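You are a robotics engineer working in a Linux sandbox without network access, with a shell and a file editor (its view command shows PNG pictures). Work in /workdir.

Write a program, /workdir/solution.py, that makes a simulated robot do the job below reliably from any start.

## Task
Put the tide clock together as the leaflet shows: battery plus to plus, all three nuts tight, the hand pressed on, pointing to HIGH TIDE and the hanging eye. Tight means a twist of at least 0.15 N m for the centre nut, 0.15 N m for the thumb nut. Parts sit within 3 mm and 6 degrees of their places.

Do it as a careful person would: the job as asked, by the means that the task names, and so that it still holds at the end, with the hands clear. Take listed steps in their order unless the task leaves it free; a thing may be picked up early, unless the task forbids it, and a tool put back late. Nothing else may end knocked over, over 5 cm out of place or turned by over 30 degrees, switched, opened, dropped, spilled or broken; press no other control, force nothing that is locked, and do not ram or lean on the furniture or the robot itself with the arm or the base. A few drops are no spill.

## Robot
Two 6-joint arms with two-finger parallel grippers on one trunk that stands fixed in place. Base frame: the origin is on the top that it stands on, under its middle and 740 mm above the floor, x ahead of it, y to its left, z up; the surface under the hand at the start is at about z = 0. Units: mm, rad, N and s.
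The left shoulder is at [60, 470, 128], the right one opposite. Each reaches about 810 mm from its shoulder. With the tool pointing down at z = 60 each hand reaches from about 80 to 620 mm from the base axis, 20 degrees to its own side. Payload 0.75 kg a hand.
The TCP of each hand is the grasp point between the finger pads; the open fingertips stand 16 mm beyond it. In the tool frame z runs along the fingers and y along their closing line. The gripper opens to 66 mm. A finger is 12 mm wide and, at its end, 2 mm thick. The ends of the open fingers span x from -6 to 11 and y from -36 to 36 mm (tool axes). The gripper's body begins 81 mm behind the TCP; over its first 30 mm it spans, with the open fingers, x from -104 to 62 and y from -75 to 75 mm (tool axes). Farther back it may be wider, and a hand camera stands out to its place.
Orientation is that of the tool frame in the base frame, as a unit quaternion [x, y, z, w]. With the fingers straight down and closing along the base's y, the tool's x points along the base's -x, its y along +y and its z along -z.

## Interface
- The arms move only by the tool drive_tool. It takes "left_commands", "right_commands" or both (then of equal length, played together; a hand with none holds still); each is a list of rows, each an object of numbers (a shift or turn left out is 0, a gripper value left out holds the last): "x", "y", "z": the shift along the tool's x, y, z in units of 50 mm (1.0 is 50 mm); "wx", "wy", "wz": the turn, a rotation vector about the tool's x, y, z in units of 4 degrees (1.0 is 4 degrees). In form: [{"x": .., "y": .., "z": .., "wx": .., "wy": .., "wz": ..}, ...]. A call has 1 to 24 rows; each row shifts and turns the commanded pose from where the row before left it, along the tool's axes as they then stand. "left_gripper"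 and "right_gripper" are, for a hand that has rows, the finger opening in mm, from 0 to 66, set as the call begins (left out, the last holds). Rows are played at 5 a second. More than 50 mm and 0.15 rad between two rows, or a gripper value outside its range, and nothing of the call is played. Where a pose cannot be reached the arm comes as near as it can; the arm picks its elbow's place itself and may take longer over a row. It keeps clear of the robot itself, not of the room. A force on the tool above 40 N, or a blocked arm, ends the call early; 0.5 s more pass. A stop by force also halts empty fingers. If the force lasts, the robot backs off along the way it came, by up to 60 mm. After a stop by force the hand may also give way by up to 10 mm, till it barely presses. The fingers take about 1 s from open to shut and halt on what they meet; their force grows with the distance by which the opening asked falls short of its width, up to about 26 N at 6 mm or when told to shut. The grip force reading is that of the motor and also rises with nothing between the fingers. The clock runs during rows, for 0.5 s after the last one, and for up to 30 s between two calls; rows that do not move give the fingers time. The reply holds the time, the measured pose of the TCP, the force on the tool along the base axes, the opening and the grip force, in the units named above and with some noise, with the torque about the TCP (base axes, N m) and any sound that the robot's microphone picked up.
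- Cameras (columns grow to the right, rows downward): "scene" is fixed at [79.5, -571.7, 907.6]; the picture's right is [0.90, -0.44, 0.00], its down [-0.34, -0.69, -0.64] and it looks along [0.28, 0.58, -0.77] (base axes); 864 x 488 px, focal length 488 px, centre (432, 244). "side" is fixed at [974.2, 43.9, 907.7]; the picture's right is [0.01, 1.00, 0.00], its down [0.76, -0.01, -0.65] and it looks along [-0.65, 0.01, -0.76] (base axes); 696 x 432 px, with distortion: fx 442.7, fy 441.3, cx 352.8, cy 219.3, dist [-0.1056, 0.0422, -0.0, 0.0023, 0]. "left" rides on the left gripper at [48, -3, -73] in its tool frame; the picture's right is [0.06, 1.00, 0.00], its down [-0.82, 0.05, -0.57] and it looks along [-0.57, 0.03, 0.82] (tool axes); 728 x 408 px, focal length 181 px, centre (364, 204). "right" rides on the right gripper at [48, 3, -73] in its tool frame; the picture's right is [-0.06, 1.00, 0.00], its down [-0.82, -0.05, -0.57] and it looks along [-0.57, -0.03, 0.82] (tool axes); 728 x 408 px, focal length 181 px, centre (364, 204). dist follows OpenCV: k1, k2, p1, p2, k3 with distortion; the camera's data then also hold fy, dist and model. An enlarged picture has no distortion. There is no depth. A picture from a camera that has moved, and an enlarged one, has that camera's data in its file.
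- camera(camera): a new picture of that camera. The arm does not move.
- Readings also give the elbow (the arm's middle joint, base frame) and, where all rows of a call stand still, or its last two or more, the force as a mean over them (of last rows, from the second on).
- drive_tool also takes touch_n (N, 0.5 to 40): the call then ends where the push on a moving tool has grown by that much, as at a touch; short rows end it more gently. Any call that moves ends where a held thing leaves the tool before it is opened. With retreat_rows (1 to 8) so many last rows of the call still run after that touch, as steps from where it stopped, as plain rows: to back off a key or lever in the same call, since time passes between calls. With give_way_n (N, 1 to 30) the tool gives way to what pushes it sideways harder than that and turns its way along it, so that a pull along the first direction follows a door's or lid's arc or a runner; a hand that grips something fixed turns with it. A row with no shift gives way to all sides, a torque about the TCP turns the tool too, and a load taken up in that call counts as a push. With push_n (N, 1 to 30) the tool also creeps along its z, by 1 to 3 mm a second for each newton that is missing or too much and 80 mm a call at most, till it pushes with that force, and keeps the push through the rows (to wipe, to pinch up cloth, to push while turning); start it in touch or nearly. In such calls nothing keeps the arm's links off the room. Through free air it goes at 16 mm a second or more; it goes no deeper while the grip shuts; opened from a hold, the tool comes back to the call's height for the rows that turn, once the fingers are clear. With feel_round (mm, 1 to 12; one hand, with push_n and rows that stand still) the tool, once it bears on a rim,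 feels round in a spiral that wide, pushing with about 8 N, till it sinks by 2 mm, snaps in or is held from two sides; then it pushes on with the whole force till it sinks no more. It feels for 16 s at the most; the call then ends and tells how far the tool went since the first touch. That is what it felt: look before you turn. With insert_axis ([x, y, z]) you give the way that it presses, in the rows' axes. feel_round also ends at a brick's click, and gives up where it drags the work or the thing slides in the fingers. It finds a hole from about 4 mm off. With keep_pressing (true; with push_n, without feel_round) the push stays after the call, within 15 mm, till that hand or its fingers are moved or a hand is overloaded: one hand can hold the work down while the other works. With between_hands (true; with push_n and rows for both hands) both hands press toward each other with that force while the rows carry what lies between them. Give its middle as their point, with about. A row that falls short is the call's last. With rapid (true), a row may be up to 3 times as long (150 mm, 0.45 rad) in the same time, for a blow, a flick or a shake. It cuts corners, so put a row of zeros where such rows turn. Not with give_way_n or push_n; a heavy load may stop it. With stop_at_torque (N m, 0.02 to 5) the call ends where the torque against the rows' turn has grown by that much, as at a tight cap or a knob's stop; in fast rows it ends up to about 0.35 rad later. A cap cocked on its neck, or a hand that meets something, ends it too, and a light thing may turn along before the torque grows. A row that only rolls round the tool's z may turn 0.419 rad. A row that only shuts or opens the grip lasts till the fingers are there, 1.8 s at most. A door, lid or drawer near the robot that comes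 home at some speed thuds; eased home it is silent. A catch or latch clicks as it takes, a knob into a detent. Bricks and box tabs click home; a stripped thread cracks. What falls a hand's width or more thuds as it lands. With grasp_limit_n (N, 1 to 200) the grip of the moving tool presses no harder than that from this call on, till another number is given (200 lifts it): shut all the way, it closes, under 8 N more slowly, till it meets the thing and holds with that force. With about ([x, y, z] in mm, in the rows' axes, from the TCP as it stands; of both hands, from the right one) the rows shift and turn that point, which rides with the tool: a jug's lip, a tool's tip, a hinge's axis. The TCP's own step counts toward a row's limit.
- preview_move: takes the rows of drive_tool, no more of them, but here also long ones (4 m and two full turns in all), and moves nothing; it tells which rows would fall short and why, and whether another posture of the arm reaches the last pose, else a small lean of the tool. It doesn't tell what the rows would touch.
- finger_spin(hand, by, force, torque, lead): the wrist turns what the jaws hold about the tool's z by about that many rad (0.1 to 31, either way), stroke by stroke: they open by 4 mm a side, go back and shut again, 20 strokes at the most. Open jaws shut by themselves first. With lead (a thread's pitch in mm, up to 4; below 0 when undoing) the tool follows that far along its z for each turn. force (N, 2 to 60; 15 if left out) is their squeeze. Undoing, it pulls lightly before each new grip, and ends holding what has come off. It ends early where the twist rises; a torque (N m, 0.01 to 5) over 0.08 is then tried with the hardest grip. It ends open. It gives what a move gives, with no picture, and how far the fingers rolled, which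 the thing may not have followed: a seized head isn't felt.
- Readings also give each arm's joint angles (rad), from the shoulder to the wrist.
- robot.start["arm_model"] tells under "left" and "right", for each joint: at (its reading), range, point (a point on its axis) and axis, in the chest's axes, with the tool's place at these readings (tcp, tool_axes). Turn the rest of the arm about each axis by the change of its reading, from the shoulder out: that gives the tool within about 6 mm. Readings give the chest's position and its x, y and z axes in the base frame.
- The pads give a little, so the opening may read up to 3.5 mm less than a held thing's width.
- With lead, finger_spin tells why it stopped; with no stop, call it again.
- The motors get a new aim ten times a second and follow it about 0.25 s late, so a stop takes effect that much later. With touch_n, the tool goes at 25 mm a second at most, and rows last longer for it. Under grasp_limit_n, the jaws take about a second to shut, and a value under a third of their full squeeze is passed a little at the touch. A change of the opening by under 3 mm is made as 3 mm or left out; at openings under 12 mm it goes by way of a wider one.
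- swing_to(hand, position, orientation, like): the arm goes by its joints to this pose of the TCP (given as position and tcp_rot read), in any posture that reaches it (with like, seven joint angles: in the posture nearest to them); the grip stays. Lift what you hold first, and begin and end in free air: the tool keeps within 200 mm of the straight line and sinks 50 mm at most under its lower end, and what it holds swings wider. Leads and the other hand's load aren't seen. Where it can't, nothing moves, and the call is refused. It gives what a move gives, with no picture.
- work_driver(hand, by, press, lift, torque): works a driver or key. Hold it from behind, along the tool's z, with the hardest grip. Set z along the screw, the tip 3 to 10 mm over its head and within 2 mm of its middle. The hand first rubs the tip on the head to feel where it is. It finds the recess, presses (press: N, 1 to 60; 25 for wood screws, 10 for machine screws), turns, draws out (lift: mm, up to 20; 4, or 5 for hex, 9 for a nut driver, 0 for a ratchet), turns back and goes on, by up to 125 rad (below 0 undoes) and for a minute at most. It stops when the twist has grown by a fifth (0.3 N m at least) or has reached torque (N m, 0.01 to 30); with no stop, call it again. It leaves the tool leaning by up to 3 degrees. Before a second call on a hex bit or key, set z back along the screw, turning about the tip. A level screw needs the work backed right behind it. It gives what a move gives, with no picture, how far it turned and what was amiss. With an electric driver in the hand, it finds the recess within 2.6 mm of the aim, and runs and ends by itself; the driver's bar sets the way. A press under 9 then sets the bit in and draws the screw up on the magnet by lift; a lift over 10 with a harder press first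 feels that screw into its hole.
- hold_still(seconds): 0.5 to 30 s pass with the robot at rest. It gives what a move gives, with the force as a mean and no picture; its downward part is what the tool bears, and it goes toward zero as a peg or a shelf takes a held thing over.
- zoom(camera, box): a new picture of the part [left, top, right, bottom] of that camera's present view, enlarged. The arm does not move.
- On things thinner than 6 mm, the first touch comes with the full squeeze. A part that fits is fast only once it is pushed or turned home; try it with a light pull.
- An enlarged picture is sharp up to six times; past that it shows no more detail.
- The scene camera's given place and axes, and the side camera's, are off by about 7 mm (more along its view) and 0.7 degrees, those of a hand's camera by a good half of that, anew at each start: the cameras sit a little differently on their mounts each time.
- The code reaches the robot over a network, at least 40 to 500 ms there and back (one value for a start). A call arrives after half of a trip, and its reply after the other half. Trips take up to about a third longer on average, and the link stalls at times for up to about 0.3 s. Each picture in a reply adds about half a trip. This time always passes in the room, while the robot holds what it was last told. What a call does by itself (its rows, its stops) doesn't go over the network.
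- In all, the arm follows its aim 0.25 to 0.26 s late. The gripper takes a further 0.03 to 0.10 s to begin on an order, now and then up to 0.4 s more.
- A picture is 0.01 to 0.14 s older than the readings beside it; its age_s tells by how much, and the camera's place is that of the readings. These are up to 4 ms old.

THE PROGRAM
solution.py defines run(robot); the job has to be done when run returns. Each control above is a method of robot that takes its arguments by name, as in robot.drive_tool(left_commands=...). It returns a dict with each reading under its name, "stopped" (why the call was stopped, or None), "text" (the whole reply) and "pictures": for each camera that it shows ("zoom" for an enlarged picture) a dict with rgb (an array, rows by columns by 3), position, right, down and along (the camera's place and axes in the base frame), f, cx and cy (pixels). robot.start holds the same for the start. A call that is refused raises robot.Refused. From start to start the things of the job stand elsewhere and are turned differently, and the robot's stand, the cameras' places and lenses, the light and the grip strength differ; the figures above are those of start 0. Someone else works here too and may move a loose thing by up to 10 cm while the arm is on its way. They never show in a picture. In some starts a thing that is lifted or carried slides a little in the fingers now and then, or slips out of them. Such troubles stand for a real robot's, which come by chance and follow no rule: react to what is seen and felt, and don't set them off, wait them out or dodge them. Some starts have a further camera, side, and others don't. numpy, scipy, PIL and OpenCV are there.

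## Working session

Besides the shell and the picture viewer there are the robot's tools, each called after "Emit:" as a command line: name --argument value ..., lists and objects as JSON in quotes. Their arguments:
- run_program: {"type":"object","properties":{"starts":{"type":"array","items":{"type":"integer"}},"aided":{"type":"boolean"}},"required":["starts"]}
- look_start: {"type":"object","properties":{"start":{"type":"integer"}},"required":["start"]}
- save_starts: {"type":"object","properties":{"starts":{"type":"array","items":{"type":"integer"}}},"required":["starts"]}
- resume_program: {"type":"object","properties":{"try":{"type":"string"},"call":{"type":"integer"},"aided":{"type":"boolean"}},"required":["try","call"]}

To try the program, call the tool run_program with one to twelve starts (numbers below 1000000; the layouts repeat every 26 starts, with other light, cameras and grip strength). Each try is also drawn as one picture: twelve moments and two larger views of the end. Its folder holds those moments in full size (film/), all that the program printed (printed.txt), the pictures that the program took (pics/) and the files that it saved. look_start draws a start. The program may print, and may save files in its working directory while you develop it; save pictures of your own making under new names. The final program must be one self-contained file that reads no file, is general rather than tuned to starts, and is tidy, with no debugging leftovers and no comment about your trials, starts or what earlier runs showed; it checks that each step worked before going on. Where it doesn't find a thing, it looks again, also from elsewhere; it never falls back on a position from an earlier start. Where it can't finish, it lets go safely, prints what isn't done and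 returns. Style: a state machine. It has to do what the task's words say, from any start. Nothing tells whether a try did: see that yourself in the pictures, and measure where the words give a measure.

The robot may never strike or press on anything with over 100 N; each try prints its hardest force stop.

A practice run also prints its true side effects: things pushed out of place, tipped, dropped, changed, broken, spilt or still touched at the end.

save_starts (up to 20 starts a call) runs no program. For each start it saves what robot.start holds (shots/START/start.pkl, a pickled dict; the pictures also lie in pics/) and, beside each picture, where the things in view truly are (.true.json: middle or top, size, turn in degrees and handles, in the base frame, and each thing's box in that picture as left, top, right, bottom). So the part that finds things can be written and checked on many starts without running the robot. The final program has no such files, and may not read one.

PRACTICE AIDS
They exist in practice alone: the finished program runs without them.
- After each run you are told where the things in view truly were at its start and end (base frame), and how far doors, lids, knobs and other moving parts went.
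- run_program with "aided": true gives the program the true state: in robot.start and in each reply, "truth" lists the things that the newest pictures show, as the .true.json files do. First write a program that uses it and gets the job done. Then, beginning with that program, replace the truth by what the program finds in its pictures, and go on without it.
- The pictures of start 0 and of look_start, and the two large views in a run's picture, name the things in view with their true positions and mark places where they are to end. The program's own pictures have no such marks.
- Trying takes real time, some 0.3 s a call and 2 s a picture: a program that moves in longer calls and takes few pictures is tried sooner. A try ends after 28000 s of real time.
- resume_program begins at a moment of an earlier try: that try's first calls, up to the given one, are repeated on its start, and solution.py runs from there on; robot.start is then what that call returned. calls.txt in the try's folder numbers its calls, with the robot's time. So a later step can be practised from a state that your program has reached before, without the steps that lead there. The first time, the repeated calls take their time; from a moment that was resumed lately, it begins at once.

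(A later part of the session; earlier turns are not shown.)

```bash
cd /workdir; cat src/e_arm.py src/f_calib.py
```

```text
# -------------------------------------------------------------------- arms

CAMERA_MOUNT = {"left": pose(turn([-0.48981, -0.46165, 1.4598]), [47.6, -2.85, -73]),
                "right": pose(turn([-0.46949, -0.49722, 1.57475]), [47.6, 2.85, -73])}
CAMERA_F, CAMERA_SIZE = 181.0, np.array([728, 408])
ERROR_SIZES = np.r_[10, 3, 2, 0.005, 0.012, 0.012,       # the arm's foot
                    0.008, 0.04, 0.04, 0.04,             # zeros of the elbow and wrist joints
                    5, 5, 5, 0.006, 0.006, 0.006]        # the camera on its mount
ROW_NAMES, ROW_UNITS = ("x", "y", "z", "wx", "wy", "wz"), np.repeat([50, 4 * DEG], 3)
OPEN, HOVER, RUN_UP = 66, 50, 22
FINGERTIPS = np.array([(3.4, -10, 16), (3.4, 10, 16)])
WIND_UP = np.array([0.015, -0.07, -0.035, 0.035, 0.06, 0.025])      # takes every joint past its slack
LIFT = np.array([0, -0.036, -0.016, 0, 0.009, 0])                   # how the joints lag on the way up
CREEP = np.array([0, 0, 0, 0, 0.003, 0])                            # and in a slow descent


def above(T, height):
    """A tool pose raised within the plane of its fingers."""
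    return shift(*height * unit(Z - T[2, 1] * T[:3, 1])) @ T


class Trouble(Exception):
    """A step did not work out; the state machine decides how to go on."""


class Arm:
    """One arm with its camera. Poses are true ones: the readings, corrected by calibration."""

    def __init__(self, robot, side, obstacles):
        self.robot, self.side, self.obstacles = robot, side, obstacles
        self.other, self.held, self.adrift, self.parked = None, None, True, False
        self.set_errors(0 * ERROR_SIZES)
        self.note(robot.start)
        self.aim, self.trail, self.tare, self.heard_snap = self.q, np.zeros(6), 0.0, False
        self.home = pointing_down(SHOULDER[side] + (260, 0, 110))

    # ---- where it is

    def set_errors(self, errors):
        foot = shift(*SHOULDER[self.side])
        self.errors = errors
        self.base = nudge(foot, errors[:6]) @ inv(foot)
        self.zeros = np.r_[0, 0, errors[6:10]]
        self.mount = nudge(np.eye(4), errors[10:]) @ CAMERA_MOUNT[self.side]

    def tool_at(self, q):
        return self.base @ forward(self.side, q + self.zeros)

    @property
    def tool(self):
        return self.tool_at(self.q)

    def joints_for(self, T):
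        q = inverse(self.side, inv(self.base) @ T)
        return q - self.zeros if q is not None and within_limits(q - self.zeros) else None

    def note(self, reply):
        """Take the readings; the tool's pose sharpens the coarser joint angles."""
        def read(name):
            return np.array(reply[f"{self.side}_{name}"], float)

        q = np.delete(read("joint angles"), 2) * JOINT_SIGNS[self.side]
        T = forward(self.side, q)
        weights = np.repeat([0.04, 2.5], 3)
        miss = np.r_[read("position") - T[:3, 3],
                     rotvec(Rotation.from_quat(read("tcp_rot")).as_matrix() @ T[:3, :3].T)]
        J = jacobian(self.side, q, T[:3, 3]) * weights[:, None]
        self.q = q + np.linalg.solve(J.T @ J + np.eye(6), J.T @ (miss * weights))
        self.opening, self.force, self.torque = float(read("grip_width")), read("wrist_force"), read("moment")

    def call(self, control, **arguments):
        try:
            reply = getattr(self.robot, control)(**arguments)
        except self.robot.Refused as refusal:
            raise Trouble(f"{control} was refused: {refusal}")
        self.heard_snap |= "snap" in str(reply.get("heard"))
        if f"{self.side}_position" in reply:
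            for arm in (self, self.other):
                arm.note(reply)
                if reply["stopped"]:
                    arm.aim, arm.adrift = arm.q, True
        return reply

    # ---- keeping clear

    def clearance(self, T, opening, ignore=(), load=None):
        """The least room in mm around the gripper, the forearm and the load."""
        q = self.joints_for(T)
        if q is None:
            return -np.inf
        points, room = gripper_points(round(opening))
        elbow, wrist = (F[:3, 3] for F in link_frames(self.side, q)[1:3])
        points = np.r_[apply(T, points), np.linspace(elbow, wrist, 9)]
        room = np.r_[room, np.full(9, 45)]
        if load is not None:
            points, room = np.r_[points, apply(T, load)], np.r_[room, np.zeros(len(load))]
        least = (points[:, 2] - room).min()
        for thing in self.obstacles:
            if thing.T is not None and thing not in ignore:
                near = norm(points - thing.T[:3, 3], axis=1) < thing.extent + room + 40
                if near.any():
                    gaps = thing.shape.distance(apply(inv(thing.T), points[near]))
                    least = min(least, (gaps - room[near]).min())
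        return least

    def steps(self, a, b, mm, angle):
        """Joint positions from a to b, so close that no step exceeds mm or angle."""
        count = 1
        while True:
            path = np.linspace(a, b, count + 1)
            poses = [forward(self.side, q) for q in path]
            moves = np.array([between(A, B) for A, B in zip(poses, poses[1:])])
            excess = max(norm(moves[:, :3], axis=1).max() / mm, norm(moves[:, 3:], axis=1).max() / angle,
                         np.abs(b - a).max() / count / (2 * angle))
            if excess <= 1:
                return list(path[1:])
            count = max(count + 1, int(count * excess))

    def raised(self, T, height):
        """Joint angles for a pose higher up, drawn in toward the shoulder if need be."""
        inward = unit((SHOULDER[self.side] - T[:3, 3]) * [1, 1, 0])
        tries = (self.joints_for(shift(*pull * inward) @ above(T, height)) for pull in range(0, 130, 3))
        return next((q for q in tries if q is not None), None)

    def detours(self, T):
        """Ways to T, as lists of joint positions to pass: straight, over the top, then round."""
        yield []
        tops = [[self.raised(P, max(z - P[2, 3], 0)) for P in (self.tool, T)] for z in (140, 220)]
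        yield from ([q for q in top if q is not None] for top in tops)
        home = self.reach(self.home)
        for a, b in (top for top in tops if all(q is not None for q in top)):
            tucked_a, tucked_b = (np.r_[q[0], home[1:5], q[5]] for q in (a, b))
            for vias in ([np.r_[a[:5], b[5]]], [np.r_[b[:5], a[5]]], [tucked_a, tucked_b],
                         [home], [tucked_a, home], [home, tucked_b]):
                yield [a, *vias, b]

    def route(self, T):
        """Waypoints to T that keep clear of everything; only near its ends may the way be narrow."""
        load = apply(self.held.in_hand, self.held.shape.points[::6]) if self.held else None

        def room(tool):
            return self.clearance(tool, self.opening, load=load)

        def spare(tool):
            return room(tool) - min(24, *(gap + 0.15 * norm((tool - end)[:2, 3]) for end, gap in ends))

        goal = self.joints_for(T)
        if goal is None:
            return None
        here = np.clip(self.q, JOINT_LOW + 1e-3, JOINT_HIGH - 1e-3)
        ends = [(end, room(end)) for end in (self.tool_at(here), T)]
        for slack in (2, 7):
            for vias in self.detours(T):
                stops = [here, *vias, goal]
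                path = (q for a, b in zip(stops, stops[1:]) for q in self.steps(a, b, 25, 0.25))
                if all(spare(self.tool_at(q)) > -slack for q in path):
                    return stops[1:]
        return None

    # ---- moving

    def drive(self, aims, opening=None):
        """Command these joint positions, one per row. Returns why it stopped, if it did."""
        poses = [forward(self.side, q) for q in (self.aim, *aims)]
        rows = [dict(zip(ROW_NAMES, (between(A, B) / ROW_UNITS).tolist())) for A, B in zip(poses, poses[1:])]
        options = {} if opening is None else {f"{self.side}_gripper": float(opening)}
        for first in range(0, len(rows), 24):
            reply = self.call("drive_tool", **{f"{self.side}_commands": rows[first:first + 24]}, **options)
            stopped = reply["stopped"] or ("out of reach" if "out of reach" in reply["text"] else None)
            if stopped:
                self.aim, self.adrift = self.q, True
                return stopped
        self.aim = aims[-1]

    def move(self, aims):
        if stopped := self.drive(aims):
            raise Trouble(f"the {self.side} arm was stopped: {stopped}")

    def swing(self, q):
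        """A move by the joints, after which the commanded pose is known for sure."""
        T = forward(self.side, q)
        reply = self.call("swing_to", hand=self.side, position=T[:3, 3].tolist(),
                          orientation=Rotation.from_matrix(T[:3, :3]).as_quat().tolist(),
                          like=np.insert(q * JOINT_SIGNS[self.side], 2, 0).tolist())
        if reply["stopped"]:
            raise Trouble(f"the {self.side} arm was stopped: {reply['stopped']}")
        self.aim, self.adrift = q, False

    def travel(self, T, rest=2):
        """Go through free air to T and rest there for so many rows; the other arm makes room."""
        if T is not self.home:
            self.other.park()
        route, self.parked = self.route(T), False
        if route is None:
            raise Trouble(f"the {self.side} arm has no free way to {T[:3, 3].round()}")
        path = [q + LIFT for a, b in zip([self.q, *route], route) for q in self.steps(a, b, 42, 0.13)]
        if self.adrift:
            self.swing(path[0])
        self.move(self.steps(self.aim, path[0], 42, 0.13) + path[1:] + path[-1:] * rest)

    def hover(self, T, height):
        top = self.raised(T, height)
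        self.travel(T if top is None else self.tool_at(top), rest=4)

    def park(self):
        if not self.parked or self.tool[2, 3] < self.home[2, 3] - 60:
            self.travel(self.home, rest=0)
            self.parked = True

    def reach(self, T):
        q = self.joints_for(T)
        if q is None:
            raise Trouble(f"the {self.side} arm can't reach {T[:3, 3].round()}")
        return q

    def with_wrist_at(self, T, angle, centre):
        """Pose T turned about its z through one of its points till the wrist stands at an angle."""
        q = inverse(self.side, inv(self.base) @ T)
        if q is None:
            raise Trouble(f"the {self.side} arm can't reach {T[:3, 3].round()}")
        return T @ shift(*centre) @ spin(Z, angle + self.zeros[5] - q[5]) @ shift(*-centre)

    def rise(self, height, rest=2):
        """Draw straight back, the way the fingers came."""
        start, path = self.tool, [self.aim]
        for stage in np.linspace(0, height, int(height / 14) + 2):
            if (q := self.raised(start, stage)) is not None:
                path += self.steps(path[-1], q + self.trail + LIFT, 42, 0.13)
        self.move(path[1:] + path[-1:] * rest)
        if self.tool[2, 3] < start[2, 3] + height - 25:
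            raise Trouble(f"the {self.side} hand doesn't come free")

    def column(self, T, heights):
        """Commands that bring the tool down through these heights over T.

        Far out the shoulder would have to turn back on the way, and would stick:
        there it stays as it is, and the other joints make up for it.
        """
        goal, aims = self.reach(T), []
        for height in heights:
            q = self.raised(T, height)
            backward = np.sign(height) * max(np.sign(height) * (q[1] - goal[1]), 0)
            J = jacobian(self.side, q, forward(self.side, q)[:3, 3]) * np.repeat([1, 200], 3)[:, None]
            others = np.linalg.lstsq(np.delete(J, 1, axis=1), J[:, 1] * backward, rcond=None)[0]
            aims.append(q + np.insert(others, 1, -backward) + self.trail)
        return aims

    def descend(self, T):
        """Come down onto T so that every joint arrives from the same side each time."""
        path = self.column(T, (RUN_UP, RUN_UP / 2, 0, 0, 0))
        wound = path[0] + WIND_UP
        stops = [self.aim, self.q + LIFT, path[0] + LIFT, wound]
        run_in = [q for a, b, mm in zip(stops, stops[1:], (42, 20, 42)) for q in self.steps(a, b, mm, 0.13)]
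        self.move([*run_in, *np.linspace(wound, path[0], 4)[:-1], *path])

    def miss(self, T, points=FINGERTIPS):
        """How far points of the tool are from where pose T has them: sideways, and up or down."""
        gaps = apply(self.tool, points) - apply(T, points)
        return np.array([norm(gaps[:, :2], axis=1).max(), abs(gaps[:, 2].mean())])

    @property
    def push(self):
        return self.force[2] - self.tare

    def lower(self, T, tolerance, points=FINGERTIPS):
        """Bring the tool to T. The joints stick, so a miss is mended by coming down anew."""
        self.heard_snap = False
        if self.miss(T).max() > 25:
            self.trail = np.zeros(6)
            self.descend(above(T, 20))
            self.trail, self.tare = self.aim - self.q, self.force[2]
        for i in range(10):
            self.descend(T)
            if self.push > 12:
                raise Trouble(f"the {self.side} hand met something")
            if np.all(self.miss(T, points) < np.multiply(tolerance, 1 + max(i - 2, 0) / 6)):
                break
            self.trail = self.trail + np.clip(self.reach(T) - self.q, -0.03, 0.03) / min(1.3 + i / 2, 2.5)

    def sink(self, T):
        """Go on straight down to T and a little beyond, in stages, till the tool is held up."""
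        start = self.tool[2, 3] - T[2, 3]
        heights = np.linspace(start, -6, int(max(start, 0) / 6) + 3)
        aims = self.column(above(T, start), heights - start)
        for height, q in zip(heights[1:], aims[1:] + (self.aim - aims[0] + CREEP)):
            stopped = self.drive([q] * 3)
            if stopped or self.push > 5 or self.tool[2, 3] - T[2, 3] > height + 6:
                break

    def bear(self, force):
        """Lean on what the tool stands on with so many N, or till it snaps in."""
        for _ in range(8):
            missing = min((10 if self.heard_snap else force) - self.push, 8)
            rates = jacobian(self.side, self.q, apply(forward(self.side, self.q), 12 * Z))[2] / 1000
            aim = self.aim - missing * rates / JOINT_STIFFNESS
            if missing < 2 or self.drive([(self.aim + aim) / 2] + [aim] * 3):
                break

    def withdraw(self):
        """Ease off, open the fingers a little, draw them back, and open them wide."""
        if self.tool[2, 3] < 120:
            self.drive(self.steps(self.aim, self.q + self.trail, 10, 0.1))
            self.grip(min(self.opening + 11, OPEN))
            self.rise(HOVER + 10)
        if self.opening < OPEN - 3:
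            self.grip(OPEN)

    def let_go(self):
        self.held.T, self.held = self.tool @ self.held.in_hand, None
        self.withdraw()

    def set_down(self):
        """Lower the load, if there is one, onto whatever is under it."""
        if self.held:
            self.sink(above(self.tool, -self.held.lowest(self.tool @ self.held.in_hand)))
            self.let_go()

    def roll(self, angle, opening=None, step=0.4):
        """Set the fingers, then turn the wrist alone; above 0 is clockwise, seen from above."""
        aims = np.linspace(self.aim, self.aim + angle * np.eye(6)[5], int(abs(angle) / step) + 2)
        return self.drive(list(aims), opening)

    def twist(self, angle, axle):
        """Turn the tool slowly clockwise about the z of a frame that rides on it."""
        A = self.tool_at(self.aim) @ axle
        turns = np.linspace(0, -angle, int(abs(angle) / 0.13) + 2)[1:]
        aims = [self.reach(A @ spin(Z, a) @ inv(axle)) for a in turns]
        self.move(aims + aims[-1:] * 3)

    def grip(self, opening, rows=1):
        self.drive([self.aim] * rows, opening)

    # ---- looking

    def picture(self, box):
        low = np.clip(np.round(box[:2]), 0, CAMERA_SIZE - 40)
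        high = np.clip(np.round(box[2:]), low + 40, CAMERA_SIZE)
        reply = self.call("zoom", camera=self.side, box=[int(edge) for edge in (*low, *high)])
        view = View(reply["pictures"]["zoom"])
        q = inverse(self.side, view.T @ inv(CAMERA_MOUNT[self.side]))
        view.q = self.q if q is None else q
        view.arm, view.fingers = self, finger_shape(self.opening)
        return self.place(view)

    def place(self, view):
        """Give a picture its camera's pose, by the present calibration."""
        view.tool = self.tool_at(view.q)
        view.T = view.tool @ self.mount
        view.screens = [(view.fingers, view.tool, 1.0 if self.errors.any() else 8.0)]
        return view

    def look(self, points, margin):
        """An enlarged picture of these points and so many mm around them."""
        c = apply(inv(self.tool @ self.mount), np.atleast_2d(points))
        depth = np.maximum(c[:, 2:], 30)
        low = (CAMERA_F * (c[:, :2] - margin) / depth).min(0)
        high = (CAMERA_F * (c[:, :2] + margin) / depth).max(0)
        middle, half = (low + high + CAMERA_SIZE) / 2, np.maximum((high - low) / 2, CAMERA_SIZE / 12)
        return self.picture(np.r_[middle - half, middle + half])

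    def vantage(self, point, distance, yaw, lean=0.0, aside=0.0):
        """The tool pose from which the camera sees a point clear of the fingers."""
        T = pointing_down(0 * Z, yaw, lean)
        return shift(*(point - apply(T, self.mount[:3, 3] + distance * unit(np.array([-0.22, aside, 1]))))) @ T


# ------------------------------------------------------------- calibration

class Sighting:
    """A shape's pose in the camera's frame, with weights for a least-squares fit."""

    def __init__(self, view, found):
        self.q, self.T = view.q, inv(view.T) @ found.T
        doubt = np.linalg.inv(found.information + spread(100, 100)) + np.linalg.inv(spread(0.12, 0.05))
        self.weights = np.linalg.cholesky(np.linalg.inv(doubt)).T

    def misses(self, camera, T):
        return self.weights @ between(T, camera @ self.T)


def sight_fingers(arm, rng):
    view = arm.look(apply(arm.tool, [(3, -40, 8), (3, 40, 8)]), 14)
    view.screens = []
    fits = [fit([view], view.fingers, view.tool @ shift(*rng.normal(size=3) * 4), spread(8, 0.4), 5)
            for _ in range(20)]
    found = max(fits, key=lambda f: f.count)
    return Sighting(view, found) if found.share > 0.85 else None


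def sight_back(view, back, rng):
    guesses = [back.T] + [T for _, poses in likely_poses([view], back, 1) for T in poses[:3]]
    for mm, degrees in ((0, 0), (3, 2), (8, 4)):
        starts = [nudge(T, rng.normal(size=6) * np.repeat([mm, degrees * DEG], 3)) for T in guesses * (1 + mm // 2)]
        found = max((fit([view], back.shape, T, spread(15, 4), 6) for T in starts), key=lambda f: f.count)
        found = max((fit([view], back.shape, T, spread(50, 20)) for T in jittered(found.T, 1.5, 1, 3)),
                    key=lambda f: f.count)
        if found.share > 0.78 and found.count > 200:
            return Sighting(view, found)
    return None


def fit_errors(arm, fingers, sightings, back, freedom):
    """Fit the arm's errors so that all its pictures agree on where the back is."""
    def moved(x):
        return back @ upright((freedom * x[0], freedom * x[1], 0), freedom * x[2] / 200)

    def misses(x):
        arm.set_errors(x[3:] * ERROR_SIZES)
        T = moved(x)
        return np.concatenate([x, fingers.misses(arm.mount, np.eye(4)),
                               *(s.misses(arm.tool_at(s.q) @ arm.mount, T) for s in sightings)])

    x = least_squares(misses, np.r_[0, 0, 0, arm.errors / ERROR_SIZES], loss="soft_l1", f_scale=2,
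                      max_nfev=15, ftol=1e-4).x
    arm.set_errors(x[3:] * ERROR_SIZES)
    return moved(x)


def calibration_poses(arm, point):
    """Free poses that look at the point, each as unlike the ones before as can be."""
    draws = np.random.default_rng(0).uniform([190, -np.pi, -0.15, -0.25], [330, np.pi, 0.7, 0.25], (400, 4))
    poses = [T for T in (arm.vantage(point, *draw) for draw in draws)
             if (q := arm.joints_for(T)) is not None and 0.45 < q[4] < 1.85 and abs(q[3]) < 1.2 and q[2] > 0.7
             and T[2, 3] > 125 and arm.clearance(T, OPEN) > 35]
    joints = np.array([arm.joints_for(T) for T in poses]).reshape(-1, 6) * [3, 1.5, 1.5, 1, 1, 0.5]
    gaps = 10 - norm(joints - np.median(joints, axis=0), axis=1)
    for _ in poses:
        best = gaps.argmax()
        gaps = np.minimum(gaps, norm(joints - joints[best], axis=1))
        yield poses[best]
```

```bash
cd /workdir; cat src/g_bench.py
```

```text
# --------------------------------------------------------------- the bench

SURVEY_SPOTS = {"right": [(x, -220, 0) for x in (510, 320, 130)],
                "left": [(x, 420, 0) for x in (130, 320, 510)] + [(x, 120, 0) for x in (510, 320, 130)]}


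class Bench:
    """The arms, the things on the table, and the ways of finding out where they are."""

    def __init__(self, robot):
        self.stand = Thing("stand", stand_shape(), 2000, np.eye(4))
        self.leaflet, self.back = make_leaflet(), make_back()
        self.boards, self.parts = [make_board(), make_board()], make_parts()
        self.dial, self.centre_nut = self.parts[2:4]
        self.things = [self.stand, self.leaflet, self.back, *self.boards, *self.parts]
        self.arms = left, right = [Arm(robot, side, self.things) for side in ("left", "right")]
        left.other, right.other = right, left
        self.views = []

    def lookalikes(self, part):
        """The other loose nuts: from afar one may be taken for another."""
        nuts = [nut for nut in self.parts if nut.is_nut and not nut.mounted]
        return [nut for nut in nuts if part in nuts and nut is not part and nut.T is not None]

    def nearest_seat(self, part, T):
        return min(part.seats, key=lambda seat: norm(between(self.back.T @ seat, T)[3:]))

    def offset(self, part, T):
        """How pose T differs from the part's seat: mm aside, mm above, tilt and turn."""
        seat = self.back.T @ self.nearest_seat(part, T)
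        height = (apply(T, part.guides) - apply(seat, part.guides))[:, 2].max()
        return norm((T - seat)[:2, 3]), height, tilt_of(T @ inv(seat)), yaw_of(T @ inv(seat))

    def set_mounted(self, part, mounted):
        """A mounted part counts as a piece of the back."""
        if mounted:
            part.seat, part.T = self.nearest_seat(part, part.T), None
        else:
            part.T = self.back.T @ part.seat
        part.mounted = mounted
        self.back.shape.carry([(p.shape, p.seat) for p in self.parts if p.mounted])

    def arm_for(self, point):
        return min(self.arms, key=lambda arm: norm(point - SHOULDER[arm.side]))

    def screen(self, views, target):
        """Mark in the views what the other known things cover."""
        open_to_view = (target, *self.boards, *self.lookalikes(target))
        covers = [(t.shape, t.T, 1.5) for t in self.things if t.T is not None and t not in open_to_view]
        for view in views:
            view.screens = view.screens[:1] + covers
            held = view.arm.held
            if held and held is not target:
                view.screens.append((held.shape, view.tool @ held.in_hand, 1.5))
        return views

    def peer(self, target, spot, radius, distance, aside=0.0, unlike=()):
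        """Take a camera to where it has a clear view of the spot, if possible unlike other views, and look."""
        arms = sorted(self.arms, key=lambda arm: norm(spot - SHOULDER[arm.side]))
        for others, lean, farther, arm, turned in product((unlike, ()), (0, 0.25, 0.5), (1, 1.35, 1.8), arms,
                                                          (0, 0.6, -0.6, 1.2, -1.2, 2, -2)):
            way = spot - SHOULDER[arm.side]
            T = arm.vantage(spot, distance * farther, np.arctan2(way[1], way[0]) + turned, lean, aside)
            eye = apply(T, arm.mount[:3, 3])
            fresh = all(v.arm is arm and norm(unit(eye - spot) - unit(v.T[:3, 3] - spot)) > 0.33 for v in others)
            blocked = self.stand.shape.hides(spot[None] + 60 * unit(eye - spot), eye, -10)[0]
            if fresh and not blocked and arm.clearance(T, OPEN) > 25 and arm.route(T):
                arm.travel(T, rest=4)
                return self.screen([arm.look(spot, radius)], target)[0]
        raise Trouble(f"no camera can get a view of {spot.round()}")

    def survey(self):
        """Picture the whole table from high up."""
        self.views = []
        for arm in self.arms[::-1]:
            high = shift(z=90) @ arm.home
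            arm.travel(high, rest=0)
            for spot in SURVEY_SPOTS[arm.side]:
                for lean, yaw in product((0, 0.2, 0.4, 0.6), (0, np.pi, 0.5, -0.5, 1, -1)):
                    T = arm.vantage(np.array(spot), 400, yaw, lean)
                    if arm.clearance(T, OPEN) > 25 and arm.joints_for(T)[4] < 2:
                        arm.travel(T, rest=3)
                        self.views.append(arm.picture(np.array([182, 0, 546, 204])))
                        break
            arm.travel(high, rest=0)

    def find(self, thing, least=0.3):
        """Place a thing by the survey alone."""
        thing.T = next((T for mark, T in candidates(self.screen(self.views, thing), thing, 6 + 6 * thing.is_nut)
                        if mark > least and not (thing.is_nut and self.spoken_for(thing, T))), None)

    def spoken_for(self, nut, T):
        """Whether what looks like a nut here is another nut, or the hanging eye."""
        return self.claims(nut, T) or norm((apply(T, nut.face) - apply(self.back.T, EYE_X * X))[:2]) < 14

    def claims(self, part, T):
        """The lookalikes that are thought to lie at this pose."""
        return [nut for nut in self.lookalikes(part) if norm((nut.spot - apply(T, part.face))[:2]) < 18]

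    def find_fixture(self, thing, least):
        self.find(thing, least)
        if thing.T is None:
            raise Trouble(f"the {thing.name} isn't to be seen")
        thing.T = upright(thing.T[:3, 3] * [1, 1, 0], yaw_of(thing.T))

    def chart(self):
        """Place all things that aren't on their seats yet by the survey, the big ones first."""
        loose = [part for part in sorted(self.parts, key=lambda part: -part.extent)
                 if not part.mounted and (part.T is None or self.offset(part, part.T)[0] > 10)]
        for part in loose:
            part.T = None
        for view in self.views:
            view.arm.place(view)
        self.find_fixture(self.leaflet, 0.5)
        for board, (_, T) in zip(self.boards, candidates(self.views, self.boards[0], 10)):
            board.T = upright(T[:3, 3] * [1, 1, 0], yaw_of(T))
        for part in loose:
            self.find(part)

    def calibrate(self, arm, freedom):
        """Look at the fingers, then at the back from all sides, and fit the arm's errors."""
        rng = np.random.default_rng(0)
        back, fingers, sightings = self.back, None, []
        for _, T in zip(range(16), calibration_poses(arm, back.spot)):
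            if len(sightings) == 9:
                break
            if not arm.route(T):
                continue
            arm.travel(T, rest=4)
            fingers = fingers or sight_fingers(arm, rng)
            view = arm.look(back.spot, 100 if sightings else 130)
            sighting = sight_back(view, back, rng)
            if fingers and sighting:
                sightings.append(sighting)
                back.T = fit_errors(arm, fingers, sightings, back.T, freedom)
        if len(sightings) < 5:
            raise Trouble(f"the {arm.side} arm could not be calibrated")

    def near_back(self, T):
        return norm((T - self.back.T)[:2, 3]) < 130

    def possible(self, part, T):
        """No part hovers beside the back, and none lies in the leaflet, which shows pictures of them."""
        hovers = part.lowest(T) > part.level + 8 and not self.near_back(T)
        return not hovers and self.leaflet.shape.distance(apply(inv(self.leaflet.T) @ T, [part.core]))[0] > 6

    def inspect(self, part, guess):
        """Look closely, from two sides, where a part is thought to be. Its pose, if it is there."""
        spot = apply(guess, part.face)
        aside = 0.28 + 0.008 * max(arm.held.extent if arm.held else 0 for arm in self.arms)
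        views = []
        for way in (-1, 1):
            views.append(self.peer(part, spot, part.extent + 14, 150 + part.extent, way * aside, views))
        mark, T = close_fit(views, part, guess, LEDGES if part.seats and self.near_back(guess) else (0,))
        each = min(fit([view], part.shape, T, spread(0.5, 1), 1).share for view in views)
        needed = (0.25 if part is self.back else 0.4) + 0.12 * ramp(norm(apply(T, part.face) - spot), 2, 4)
        if min(mark, each + 0.05) < needed or not self.possible(part, T):
            return None
        rivals = [nut for nut in self.parts if part.is_nut and nut.is_nut and not nut.mounted and nut.name != part.name]
        if rivals and mark < CLEAR + 0.1 and close_fit(views, rivals[0], T)[0] > mark:
            return None
        return part.at_rest(T)

    def leads(self, part):
        """Where to look for a part: where it was, on its seat, around there, on the back, all over the table."""
        def sighted(views, lifts, count):
            found = candidates(views, part, 4 + len(views), lifts)
            return [T for mark, T in found if mark > 0.2 and self.possible(part, T)][:count]

        def on_back():
            yield self.back.T @ part.seats[0] @ shift(z=part.thread)
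            yield from sighted([self.peer(part, self.back.spot, self.back.extent, 230)], LEDGES, 3)

        if part.T is not None:
            yield part.T
            for aside in (-0.1, 0.1):
                yield from sighted([self.peer(part, part.spot, 120 + part.extent, 330, aside)], (0,), 2)
                if aside < 0 and part.seats and self.near_back(part.T):
                    yield from on_back()
        yield from (nut.T for nut in self.lookalikes(part))
        self.survey()
        self.chart()
        yield from sighted(self.screen(self.views, part), (0,), 4)
        if part.seats:
            yield from on_back()

    def locate(self, part):
        for guess in self.leads(part):
            T = self.inspect(part, guess)
            if T is not None:
                for nut in self.claims(part, T):
                    nut.T = part.T
                part.T = T
                return
        raise Trouble(f"the {part.name} isn't to be seen")

    def glance(self, arm, thing, prior, strays):
        """Fit a thing anew from where the arm now stands. Tells whether it is still there."""
        views = self.screen([arm.look(thing.spot, thing.extent + 4)], thing)
        guesses = [thing.T] + [shift(x, y) @ thing.T for x in strays for y in strays]
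        found = max((fit(views, thing.shape, T, prior, 3.5, thing.T) for T in guesses), key=lambda f: f.count)
        if found.share > 0.5:
            thing.T = thing.at_rest(found.T)
        return found.share > 0.5

    def back_stands(self, arm):
        """Whether the back is still where it was. If so, this arm's view of it is the one to go by."""
        back = self.back
        views = self.screen([arm.look(back.spot, back.extent)], back)
        still = fit(views, back.shape, back.T, spread((1, 1, 0.05), 0.003), 2)
        moved = fit(views, back.shape, back.T, spread((10, 10, 0.3), (0.01, 0.01, 8)), 10)
        apart = np.any(np.abs(between(back.T, moved.T)) > np.repeat([2, 3 * DEG], 3))
        if still.share < 0.45 or apart and moved.count > 1.1 * still.count + 10:
            return False
        back.T = nudge(back.T, between(back.T, still.T) * [1, 1, 1, 0, 0, 0] * ramp(still.count, 0, 250))
        return True

    def watch_load(self, arm):
        """See how the held part sits between the fingers: most likely as it did, or as it was taken."""
        def worth(f):
            jump = min(norm(between(T, f.T) / np.repeat([6, 12 * DEG], 3)) for T in (expected, taken))
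            return f.count * f.share * (1 - 0.2 * ramp(jump, 0.3, 1))

        part = arm.held
        view = arm.look(apply(arm.tool @ part.in_hand, part.shape.points), 8)
        expected, taken = view.tool @ part.in_hand, view.tool @ part.as_taken
        pads = inv(part.in_hand) @ shift(2, 0, 12)
        found = max((fit([view], part.shape, T, spread(4, 8), 3, expected) for T in (expected, taken)), key=worth)
        for mm, degrees, count in ((1, 2, 8), (3, 8, 16), (4, 12, 16), (1.5, 3, 8), (0.7, 1.5, 8)):
            fits = [fit([view], part.shape, T @ inv(pads), spread(4, 8), 3, expected)
                    for T in jittered(found.T @ pads, mm, degrees, count)]
            found = max(found, *fits, key=worth)
        if found.share < 0.5 or arm.opening < 1:
            raise Trouble(f"the {part.name} isn't to be seen in the fingers")
        part.in_hand = inv(view.tool) @ found.T

    def free_spots(self, radius):
        """Level places where the survey saw nothing and nothing is known to be."""
        tops = [TopView(view, 4, 2, TABLE_LOW, TABLE_HIGH) for view in self.screen(self.views, None)]
        points = tops[0].points
        nearest = np.argmin([norm(points - view.T[:3, 3], axis=2) + 1e4 * ~top.shown
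                             for view, top in zip(self.views, tops)], axis=0)
        plain = np.choose(nearest, [top.shown & (np.max(top.edges(), axis=0) < 0.6) for top in tops])
        room = 2 * cv2.distanceTransform(np.pad(plain, 1).astype(np.uint8), cv2.DIST_L2, 5)[1:-1, 1:-1]
        spots = points[::8, ::8][room[::8, ::8] > radius] * [1, 1, 0]
        for board in self.boards:
            if board.T is not None:
                spots[board.shape.distance(apply(inv(board.T), spots)) < 0, 2] = BOARD_TOP
        return spots
```

```bash
cd /workdir; cat src/h_job.py
```

```text
# ---------------------------------------------------------------- planning

RIGHTING_LEANS = [(-33, 68), (-33, 47), (47, -33), (-20, 47), (0, 0), (20, 20), (-20, -20)]
PAD_MIDDLE = 3.4


class Plan:
    """Who takes a part and how, where it is to be put, and on which seat of the back, if on any."""

    def __init__(self, cost, arm=None, grasp=None, opening=None, place=None):
        self.cost, self.arm, self.grasp, self.opening, self.place = cost, arm, grasp, opening, place
        self.seat = None


def strain(arm, T, opening, part, headroom=HOVER):
    """How awkward a tool pose is: infinite where it is out of reach or collides."""
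    q, top = arm.joints_for(T), arm.joints_for(above(T, headroom + 3))
    if q is None or top is None:
        return np.inf
    room = min(arm.clearance(above(T, height), opening, [part]) for height in (0, 25))
    if room < 0.3:
        return np.inf
    room_over = arm.clearance(above(T, headroom), opening, [part])
    return (3 * ramp(q[2], 1.0, 0.4) + 2 * ramp(q[4], 0.5, 0.1) + abs(q[3]) + 0.1 * abs(q[5])
            + ramp(abs(q[5]), 2.4, 3) + 1.5 * ramp(room, 2.5, 0) + 2 * ramp(room_over, 15, 0))


def best_plan(arms, grasps, part, T, places):
    """The easiest way to bring a part from pose T, or from the hand, to one of the places."""
    best, known = Plan(np.inf), {}

    def strain_at(arm, tool, opening):
        key = (arm.side, *tool.round(2).ravel())
        if key not in known:
            known[key] = strain(arm, tool, opening, part, HOVER + part.entry)
        return known[key]

    for grasp, arm, gap in product(sorted(grasps, key=lambda grasp: grasp.cost), arms, (16, 9)):
        cost, opening = grasp.cost + (gap < 16), min(grasp.width + gap, OPEN)
        if cost < best.cost and T is not None:
            cost += strain(arm, T @ grasp.T, opening, part)
            cost += sum(2 * ramp(norm(between(failed, T @ grasp.T) / np.repeat([25, 0.4], 3)), 1, 0)
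                        for failed in part.failed_grasps)
        if cost < best.cost:
            costs = [cost + strain_at(arm, place @ grasp.T, grasp.width + 8) for place in places]
            if min(costs) < best.cost:
                best = Plan(min(costs), arm, grasp, opening, places[np.argmin(costs)])
    return best


def mounting_plan(bench, part, T):
    """Nuts are turned by the wrist, so they have to be held square, and by the nearer arm."""
    places = [bench.back.T @ seat for seat in part.seats]
    arms = [bench.arm_for(places[0][:3, 3])] if part.is_nut else bench.arms
    grasps = [grasp for grasp in part.grasps if grasp.width == part.width and not (part.is_nut and grasp.lean)]
    plan = best_plan(arms, grasps, part, T, places)
    plan.seat = inv(bench.back.T) @ plan.place if plan.arm else None
    return plan


def handy_spots(bench, part, start, count):
    """Free spots within easy reach of the arms that have to handle the part."""
    spots = bench.free_spots(part.extent + 14)
    ends = (start, apply(bench.back.T @ part.seats[0], part.face))
    shoulders = [SHOULDER[bench.arm_for(end).side] for end in ends]
    stretch = np.max([np.abs(norm((spots - shoulder)[:, :2], axis=1) - 350) for shoulder in shoulders], axis=0)
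    rank = np.maximum(stretch, 90) + 0.05 * norm(spots - start, axis=1) + 60 * ramp(norm(spots, axis=1), 190, 90)
    for _ in range(min(count, len(spots))):
        spot = spots[rank.argmin()]
        rank[norm(spots - spot, axis=1) < 30] += 1000
        yield spot


def relay_plan(bench, arms, grasps, part):
    """A way to lay the part on a free spot from which it is easily mounted."""
    best = Plan(np.inf)
    for spot in handy_spots(bench, part, arms[0].tool[:3, 3] if part.T is None else part.spot, 8):
        places = [part.lying(spot, yaw) for yaw in angles(8)]
        costs = np.array([mounting_plan(bench, part, T).cost for T in places[:1 if part.is_nut else 8]])
        if costs.min() < best.cost:
            easy = [T for T, cost in zip(places, np.resize(costs, 8)) if cost < costs.min() + 0.5]
            plan = best_plan(arms, grasps, part, part.T, easy)
            plan.cost += costs.min()
            best = min(best, plan, key=lambda plan: plan.cost)
    return best


def headway(tool, ground):
    """How much a tool has to be raised for its fingertips to clear the ground."""
    return max(ground + 1.5 - apply(tool, grid([-6, 9], [0], [16]))[:, 2].min(), 0)


def tipping_plan(bench, part, start, spots, yaws):
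    """A fallen part is taken with the hand leaning one way, and put down with it leaning the other."""
    T, best = start @ spin(Z, np.arctan2(start[2, 1], start[2, 0]) * part.is_nut), Plan(np.inf)
    for (before, after), (point, axis, width), way in product(np.radians(RIGHTING_LEANS), part.holds, (1, -1)):
        x, y, slope = way * T[:3, :3] @ axis
        tool = pointing_down(apply(T, point), np.arctan2(x, -y), before) @ shift(-PAD_MIDDLE, 0, -14)
        grasp = Grasp(inv(start) @ above(tool, headway(tool, max(part.lowest(T), 0))), width)
        turned = pose(pointing_down(0 * Z, 0, after) @ inv(grasp.T))
        grasp.cost = 10 * tilt_of(turned) + abs(slope) * width / 2
        fits = finger_shape(width + 2).distance(apply(inv(grasp.T), part.shape.points)).min() > 0
        if fits and abs(slope) < 0.3 and grasp.cost < best.cost and tilt_of(turned) < tilt_of(T) + 0.1:
            lift = headway(part.lying(0 * Z, 0, turned) @ grasp.T, 0)
            places = [part.lying(spot + lift * Z, yaw, turned) for spot in spots for yaw in yaws]
            best = min(best, best_plan(bench.arms, [grasp], part, start, places), key=lambda plan: plan.cost)
    return best


def righting_plan(bench, part):
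    """Where one move can't right a part, it is laid in the open, turned so that the next one can."""
    spots, yaws = list(handy_spots(bench, part, part.spot, 3)), angles(8)
    plan = tipping_plan(bench, part, part.T, spots, yaws)
    if plan.arm is None or not part.fallen(plan.place):
        return plan
    firsts = [plan] + [tipping_plan(bench, part, part.T, spots, [yaw]) for yaw in yaws]
    return min((first for first in firsts if first.arm),
               key=lambda first: first.cost + tipping_plan(bench, part, first.place, spots, yaws).cost)


# ------------------------------------------------------- the state machine

NUT_OPENING, PUSH = 38, 31
EIGHTH, WRIST_END = np.pi / 4, 2.96
STROKE, NUT_AXLE = 7 * EIGHTH, shift(PAD_MIDDLE) @ DOWN
TIGHT, REQUIRED = 0.28, 0.15        # N m over a free nut's drag: the aim, and the least that counts
TWIST_RATE = 0.8                    # N m per rad, once a nut is on its seat
DIAL_LEAD = 0.8 * DEG               # tightening drags the dial back by about this much
NUDGES = [0 * Z, 0 * Z, *ring(0.9, 0, count=4)[[0, 2, 1, 3]]]


class State(Enum):
    SURVEY = auto()
    CALIBRATE = auto()
    LOCATE_BACK = auto()
    CHOOSE = auto()
    LOCATE = auto()
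    CHECK = auto()
    PLAN_PICK = auto()
    PICK = auto()
    LAY_DOWN = auto()
    CARRY = auto()
    ALIGN = auto()
    INSERT = auto()
    PRESS = auto()
    TURN_DIAL = auto()
    SCREW = auto()
    TIGHTEN = auto()
    LOOSEN = auto()
    RECOVER = auto()
    FINISH = auto()
    END = auto()


PATIENCE = {State.SURVEY: 3, State.PICK: 16, State.RECOVER: 14, State.PRESS: 5, State.TIGHTEN: 8}


class Job:
    """Each state is a method that does one step, checks it, and names the next state."""

    def __init__(self, robot):
        self.bench, self.state, self.visits = Bench(robot), State.SURVEY, Counter()
        self.part = self.plan = self.arm = self.origin = None
        self.misses, self.wound, self.drags, self.heights = 0, -STROKE / 2, [0.04], []
        self.dial_in_doubt = False

    def step(self):
        self.visits[self.state, self.part] += 1
        if self.visits[self.state, self.part] > PATIENCE.get(self.state, 45):
            self.state = State.FINISH
        try:
            self.state = getattr(self, self.state.name.lower())()
        except Exception as trouble:
            print(f"{self.state.name}: {trouble}")
            self.state = State.RECOVER

    # ---- finding out what is to be done

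    def survey(self):
        bench = self.bench
        bench.leaflet.T = bench.back.T = None
        for arm in bench.arms:
            arm.set_errors(0 * ERROR_SIZES)
        bench.survey()
        bench.find_fixture(bench.leaflet, 0.5)
        bench.find_fixture(bench.back, 0.25)
        return State.CALIBRATE

    def calibrate(self):
        bench = self.bench
        bench.leaflet.T = bench.leaflet.T @ shift(-40)
        for arm, freedom in zip(bench.arms, (30, 0.001)):
            bench.calibrate(arm, freedom)
        bench.chart()
        return State.CHOOSE

    def locate_back(self):
        self.bench.locate(self.bench.back)
        return State.CARRY if self.arm and self.arm.held else State.CHOOSE

    def choose(self):
        self.part = next((part for part in self.bench.parts if not part.mounted), None)
        return State.LOCATE if self.part else State.FINISH

    def locate(self):
        self.bench.locate(self.part)
        return State.CHECK

    def check(self):
        """Judge by where the part is what it needs next."""
        bench, part = self.bench, self.part
        aside, height, tilt, yaw = bench.offset(part, part.T)
        seated = aside < 3.5 and abs(height) < 2.2 and tilt < (9 if part.is_nut else 5) * DEG
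        if part.is_nut and aside < 6 and abs(height) < part.thread + 2.5 and not (part.fast and seated):
            return State.SCREW
        if part.crown and aside < 2.5 and -2 < height < 8 and abs(yaw) < 4 * DEG and (height > 1.5 or not part.fast):
            return State.PRESS
        if part is bench.dial and seated and bench.centre_nut.fast and abs(yaw) > 4 * DEG:
            return State.LOOSEN
        if part is bench.dial and seated and not bench.centre_nut.fast and abs(yaw - DIAL_LEAD) > 2.2 * DEG:
            return State.TURN_DIAL
        if seated and (part.is_nut or abs(yaw) < 5.5 * DEG):
            bench.set_mounted(part, True)
            return State.CHOOSE
        if part.seat is None:
            return State.PLAN_PICK
        part.seat = None        # it ought to be in place: a second look, before it is taken again
        return State.LOCATE_BACK

    def plan_pick(self):
        bench, part = self.bench, self.part
        if part.fallen(part.T):
            self.plan = righting_plan(bench, part)
        else:
            direct = mounting_plan(bench, part, part.T)
            relay = relay_plan(bench, bench.arms, part.grasps, part) if direct.cost > 3 else Plan(np.inf)
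            self.plan = direct if direct.cost < relay.cost + 2 else relay
        if self.plan.arm is None:
            raise Trouble(f"neither hand can get at the {part.name}")
        self.arm = self.plan.arm
        return State.PICK

    # ---- moving a part

    def pick(self):
        bench, part, arm, plan = self.bench, self.part, self.arm, self.plan
        arm.hover(part.T @ plan.grasp.T, HOVER)
        if not bench.glance(arm, part, spread(1.5, 0.5), (-3, 3)):
            return State.LOCATE
        part.failed_grasps.append(part.T @ plan.grasp.T)
        arm.grip(plan.opening)
        arm.lower(part.T @ plan.grasp.T, (1.2, 1.2))
        arm.grip(0, rows=3)
        if abs(arm.opening - plan.grasp.width + 1) > 2.2:
            raise Trouble(f"the fingers missed the {part.name}")
        self.origin, self.misses = part.T, 0
        part.as_taken = part.in_hand = inv(arm.tool) @ part.T
        part.T, part.fast, arm.held = None, False, part
        arm.rise(HOVER + 10, rest=3)
        part.failed_grasps.pop()
        if plan.seat is None:
            return State.LAY_DOWN
        bench.watch_load(arm)
        return State.CARRY

    def lay_down(self):
        goal = self.plan.place @ self.plan.grasp.T
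        self.arm.hover(goal, HOVER + 10)
        with suppress(Trouble):
            self.arm.lower(above(goal, 10), (4, 3))
        self.arm.set_down()
        return State.LOCATE

    def start_over(self):
        """Lay the held part down, so as to take it anew."""
        planned = self.plan.grasp
        self.plan = relay_plan(self.bench, [self.arm], [Grasp(inv(self.part.in_hand), planned.width)], self.part)
        if self.plan.arm is None:
            self.plan = Plan(0, self.arm, planned, place=self.origin)
        return State.LAY_DOWN

    def over_seat(self, height):
        """The tool's pose that holds the part so high over its seat; after a miss, a little aside."""
        aside = NUDGES[self.misses % len(NUDGES)]
        return shift(*aside + height * Z) @ self.bench.back.T @ self.plan.seat @ inv(self.part.in_hand)

    def carry(self):
        bench, part, arm, plan = self.bench, self.part, self.arm, self.plan
        if part.is_nut:
            if tilt_of(DOWN @ part.in_hand) > 6 * DEG:
                return self.start_over()
            tool = arm.with_wrist_at(self.over_seat(0), -STROKE / 2, part.in_hand[:3, 3])
            plan.seat = upright(plan.seat[:3, 3], yaw_of(inv(bench.back.T) @ tool @ part.in_hand))
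        arm.hover(self.over_seat(part.entry), HOVER)
        bench.watch_load(arm)
        return State.ALIGN if bench.back_stands(arm) else State.LOCATE_BACK

    def align(self):
        """Bring the part to just over the place where it enters, and see that it is in line."""
        bench, part, arm = self.bench, self.part, self.arm
        for _ in range(3):
            arm.lower(self.over_seat(part.entry + 3.5), (0.6, 2), apply(part.in_hand, part.guides))
            bench.watch_load(arm)
            if not bench.back_stands(arm):
                raise Trouble("the back has moved")
            goal = self.over_seat(part.entry + 3.5)
            aside, _ = arm.miss(goal, apply(part.in_hand, part.guides))
            if aside < 1 and abs(yaw_of(goal @ inv(arm.tool))) < 1.5 * DEG:
                break
        return State.INSERT

    def insert(self):
        bench, part, arm = self.bench, self.part, self.arm
        part.seat = self.plan.seat
        arm.sink(self.over_seat(part.thread))
        if not arm.heard_snap:
            bench.watch_load(arm)
            _, height, _, yaw = bench.offset(part, arm.tool @ part.in_hand)
            if height > part.perch or part.crown and abs(yaw) > 3 * DEG:
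                return self.try_again()
        if part.is_nut:
            return self.start_thread()
        if part.crown:
            arm.bear(PUSH)
            part.fast = arm.heard_snap
        arm.let_go()
        return State.LOCATE_BACK

    def try_again(self):
        self.misses += 1
        self.arm.rise(self.over_seat(self.part.entry + HOVER)[2, 3] - self.arm.tool[2, 3], rest=4)
        if self.misses % len(NUDGES) == 0:
            return self.start_over()
        stretched = self.arm is not self.bench.arm_for(self.bench.back.spot)
        return State.CARRY if self.part.crown or stretched and self.misses % 2 else State.LOCATE_BACK

    # ---- finishing a part in its place

    def touch(self, point, opening, ahead):
        """Set the fingertips down about a point. Returns the arm that did."""
        arm = self.bench.arm_for(point)
        T = arm.with_wrist_at(pointing_down(point) @ shift(-ahead, 0, -16), 0, ahead * X)
        arm.hover(T, HOVER + 15)
        arm.grip(opening)
        arm.lower(above(T, 5), (1, 2))
        arm.sink(T)
        return arm

    def press(self):
        """Push a part home with the shut fingertips."""
        part = self.part
        arm = self.touch(part.T[:3, 3] + part.crown * Z, 0, PAD_MIDDLE)
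        arm.bear(PUSH)
        part.fast = True
        arm.withdraw()
        return State.LOCATE_BACK

    def turn_dial(self):
        """Turn the loose dial with both fingertips on its face."""
        dial = self.part
        yaw = self.bench.offset(dial, dial.T)[3] - DIAL_LEAD
        arm = self.touch(dial.spot, OPEN, 0)
        arm.roll(np.clip(yaw + 0.01 * np.sign(yaw), -2.5, 2.5), step=0.05)
        arm.withdraw()
        dial.T = dial.T @ spin(Z, -yaw)
        return State.LOCATE_BACK

    # ---- nuts

    def start_thread(self):
        nut, arm = self.part, self.arm
        with suppress(Trouble):
            arm.twist(STROKE, nut.in_hand)
            arm.bear(6)
            self.bench.watch_load(arm)
        if self.bench.offset(nut, arm.tool @ nut.in_hand)[1] > nut.thread + 1.5:
            return self.try_again()
        self.drags, self.heights, self.dial_in_doubt = [0.04], [], nut is self.bench.centre_nut
        self.note_flats()
        arm.let_go()
        return State.SCREW

    def note_flats(self):
        """Work out how far the wrist can wind back so that the fingers meet the nut's flats."""
        past_flats = EIGHTH / 2 * ramp(self.arm.opening / self.part.width, 0.945, 0.98)
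        self.wound = (self.arm.aim[5] - past_flats + WRIST_END) % EIGHTH - WRIST_END

    def wind_back(self):
        self.note_flats()
        self.arm.roll(self.wound - self.arm.aim[5], NUT_OPENING)

    def nut_grip(self, ahead):
        """The tool's pose round the nut, with the wrist wound back."""
        T = pointing_down(self.part.T[:3, 3] + 5 * Z) @ shift(-ahead, 0, -16)
        return self.arm.with_wrist_at(T, self.wound, ahead * X)

    def sight_nut(self):
        """Look at the nut from over it. Returns its height above its seat."""
        bench, nut, arm = self.bench, self.part, self.arm
        if norm(arm.tool[:3, 3] - nut.spot) > 30:
            arm.hover(self.nut_grip(0), HOVER)
            arm.grip(NUT_OPENING)
        if not bench.glance(arm, nut, spread(2, 0.3), (-4, 0, 4)):
            raise Trouble(f"the {nut.name} isn't on its thread")
        return bench.offset(nut, nut.T)[1]

    def bear_on_nut(self):
        """Grip the nut and lean on it, so that the back doesn't turn along."""
        self.arm.lower(self.nut_grip(PAD_MIDDLE), (0.9, 1))
        self.arm.grip(0)
        self.arm.bear(12)
        self.part.fast = False

    def leave_nut(self):
        """The centre nut may have dragged the dial round, so that is checked again."""
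        self.heights, self.dial_in_doubt = [], False
        if self.part is self.bench.centre_nut:
            self.bench.set_mounted(self.bench.dial, False)
        self.arm.withdraw()
        return State.LOCATE_BACK

    def screw(self):
        """One stroke of the wrist, for as long as the nut is off its seat and goes down."""
        arm, heights = self.arm, self.heights
        heights.append(self.sight_nut())
        eighths = int(8 * (heights[-1] - 0.7) / self.part.pitch)
        if eighths < 1 or len(heights) > 2 and heights[-3] - heights[-1] < 0.5:
            return self.leave_nut() if self.dial_in_doubt else State.TIGHTEN
        if np.any(arm.miss(self.nut_grip(0)) > (1.8, 2)):
            arm.lower(self.nut_grip(0), (0.9, 1.2))
        arm.roll(EIGHTH * min(eighths, (WRIST_END - arm.aim[5]) // EIGHTH), 0)
        self.drags.append(arm.torque[2])
        self.wind_back()
        return State.SCREW

    def tighten(self):
        """Twist in short steps till the torque is reached, or the jaws can't hold any more."""
        nut, arm = self.part, self.arm
        self.bear_on_nut()
        floor = (self.bench.back.T @ nut.seats[0])[2, 3] + 1.2
        twists, flats, spent = [0.0], arm.opening, False
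        while max(twists) < TIGHT and not spent and arm.aim[5] < 2.6:
            arm.twist(np.clip((TIGHT + 0.03 - twists[-1]) / TWIST_RATE, 0.08, 0.06 * len(twists) + 0.1), NUT_AXLE)
            twist = arm.torque[2] - np.median(self.drags)
            if twist > REQUIRED:
                arm.drive([arm.aim] * 3)
                twist = (twist + arm.torque[2] - np.median(self.drags)) / 2
            twists.append(twist)
            flats = min(flats, arm.opening)
            spent = (arm.opening > flats + 0.4 or apply(arm.tool, 16 * Z)[2] < floor
                     or sum(twist > REQUIRED for twist in twists) > 4)
        margin = max(0.05 - 0.025 * nut.failed_twists, 0)
        nut.fast = max(twists) >= (REQUIRED + margin if spent else TIGHT)
        nut.failed_twists += spent and not nut.fast
        self.note_flats()
        return self.leave_nut()

    def loosen(self):
        """Undo the centre nut a little, so that the dial can be turned."""
        self.part, self.wound = self.bench.centre_nut, self.wound % EIGHTH
        self.sight_nut()
        self.bear_on_nut()
        self.arm.twist(-3 * EIGHTH, NUT_AXLE)
        self.note_flats()
        return self.leave_nut()

    # ---- when something went wrong, and the end

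    def recover(self):
        bench, part, arm = self.bench, self.part, self.arm
        if part is None:
            return State.SURVEY
        if arm and arm.held and arm.opening > max(self.plan.grasp.width - 5, 1):
            self.misses += 1
            arm.rise(np.clip(150 - arm.tool[2, 3], 10, HOVER))
            return State.LOCATE_BACK if self.plan.seat is not None and self.misses % 3 else self.start_over()
        if arm and arm.held:
            part.T, arm.held = part.lying(apply(arm.tool @ part.in_hand, part.face) * [1, 1, 0], 0), None
        for arm in bench.arms:
            arm.withdraw()
        return State.LOCATE_BACK

    def finish(self):
        for arm in self.bench.arms:
            for action in (arm.set_down, arm.withdraw, arm.park):
                with suppress(Exception):
                    action()
        undone = [part.name for part in self.bench.parts if not part.mounted]
        print(f"Not done: {', '.join(undone)}." if undone else "The tide clock is put together.")
        return State.END


def run(robot):
    job = Job(robot)
    while job.state is not State.END:
        job.step()
```

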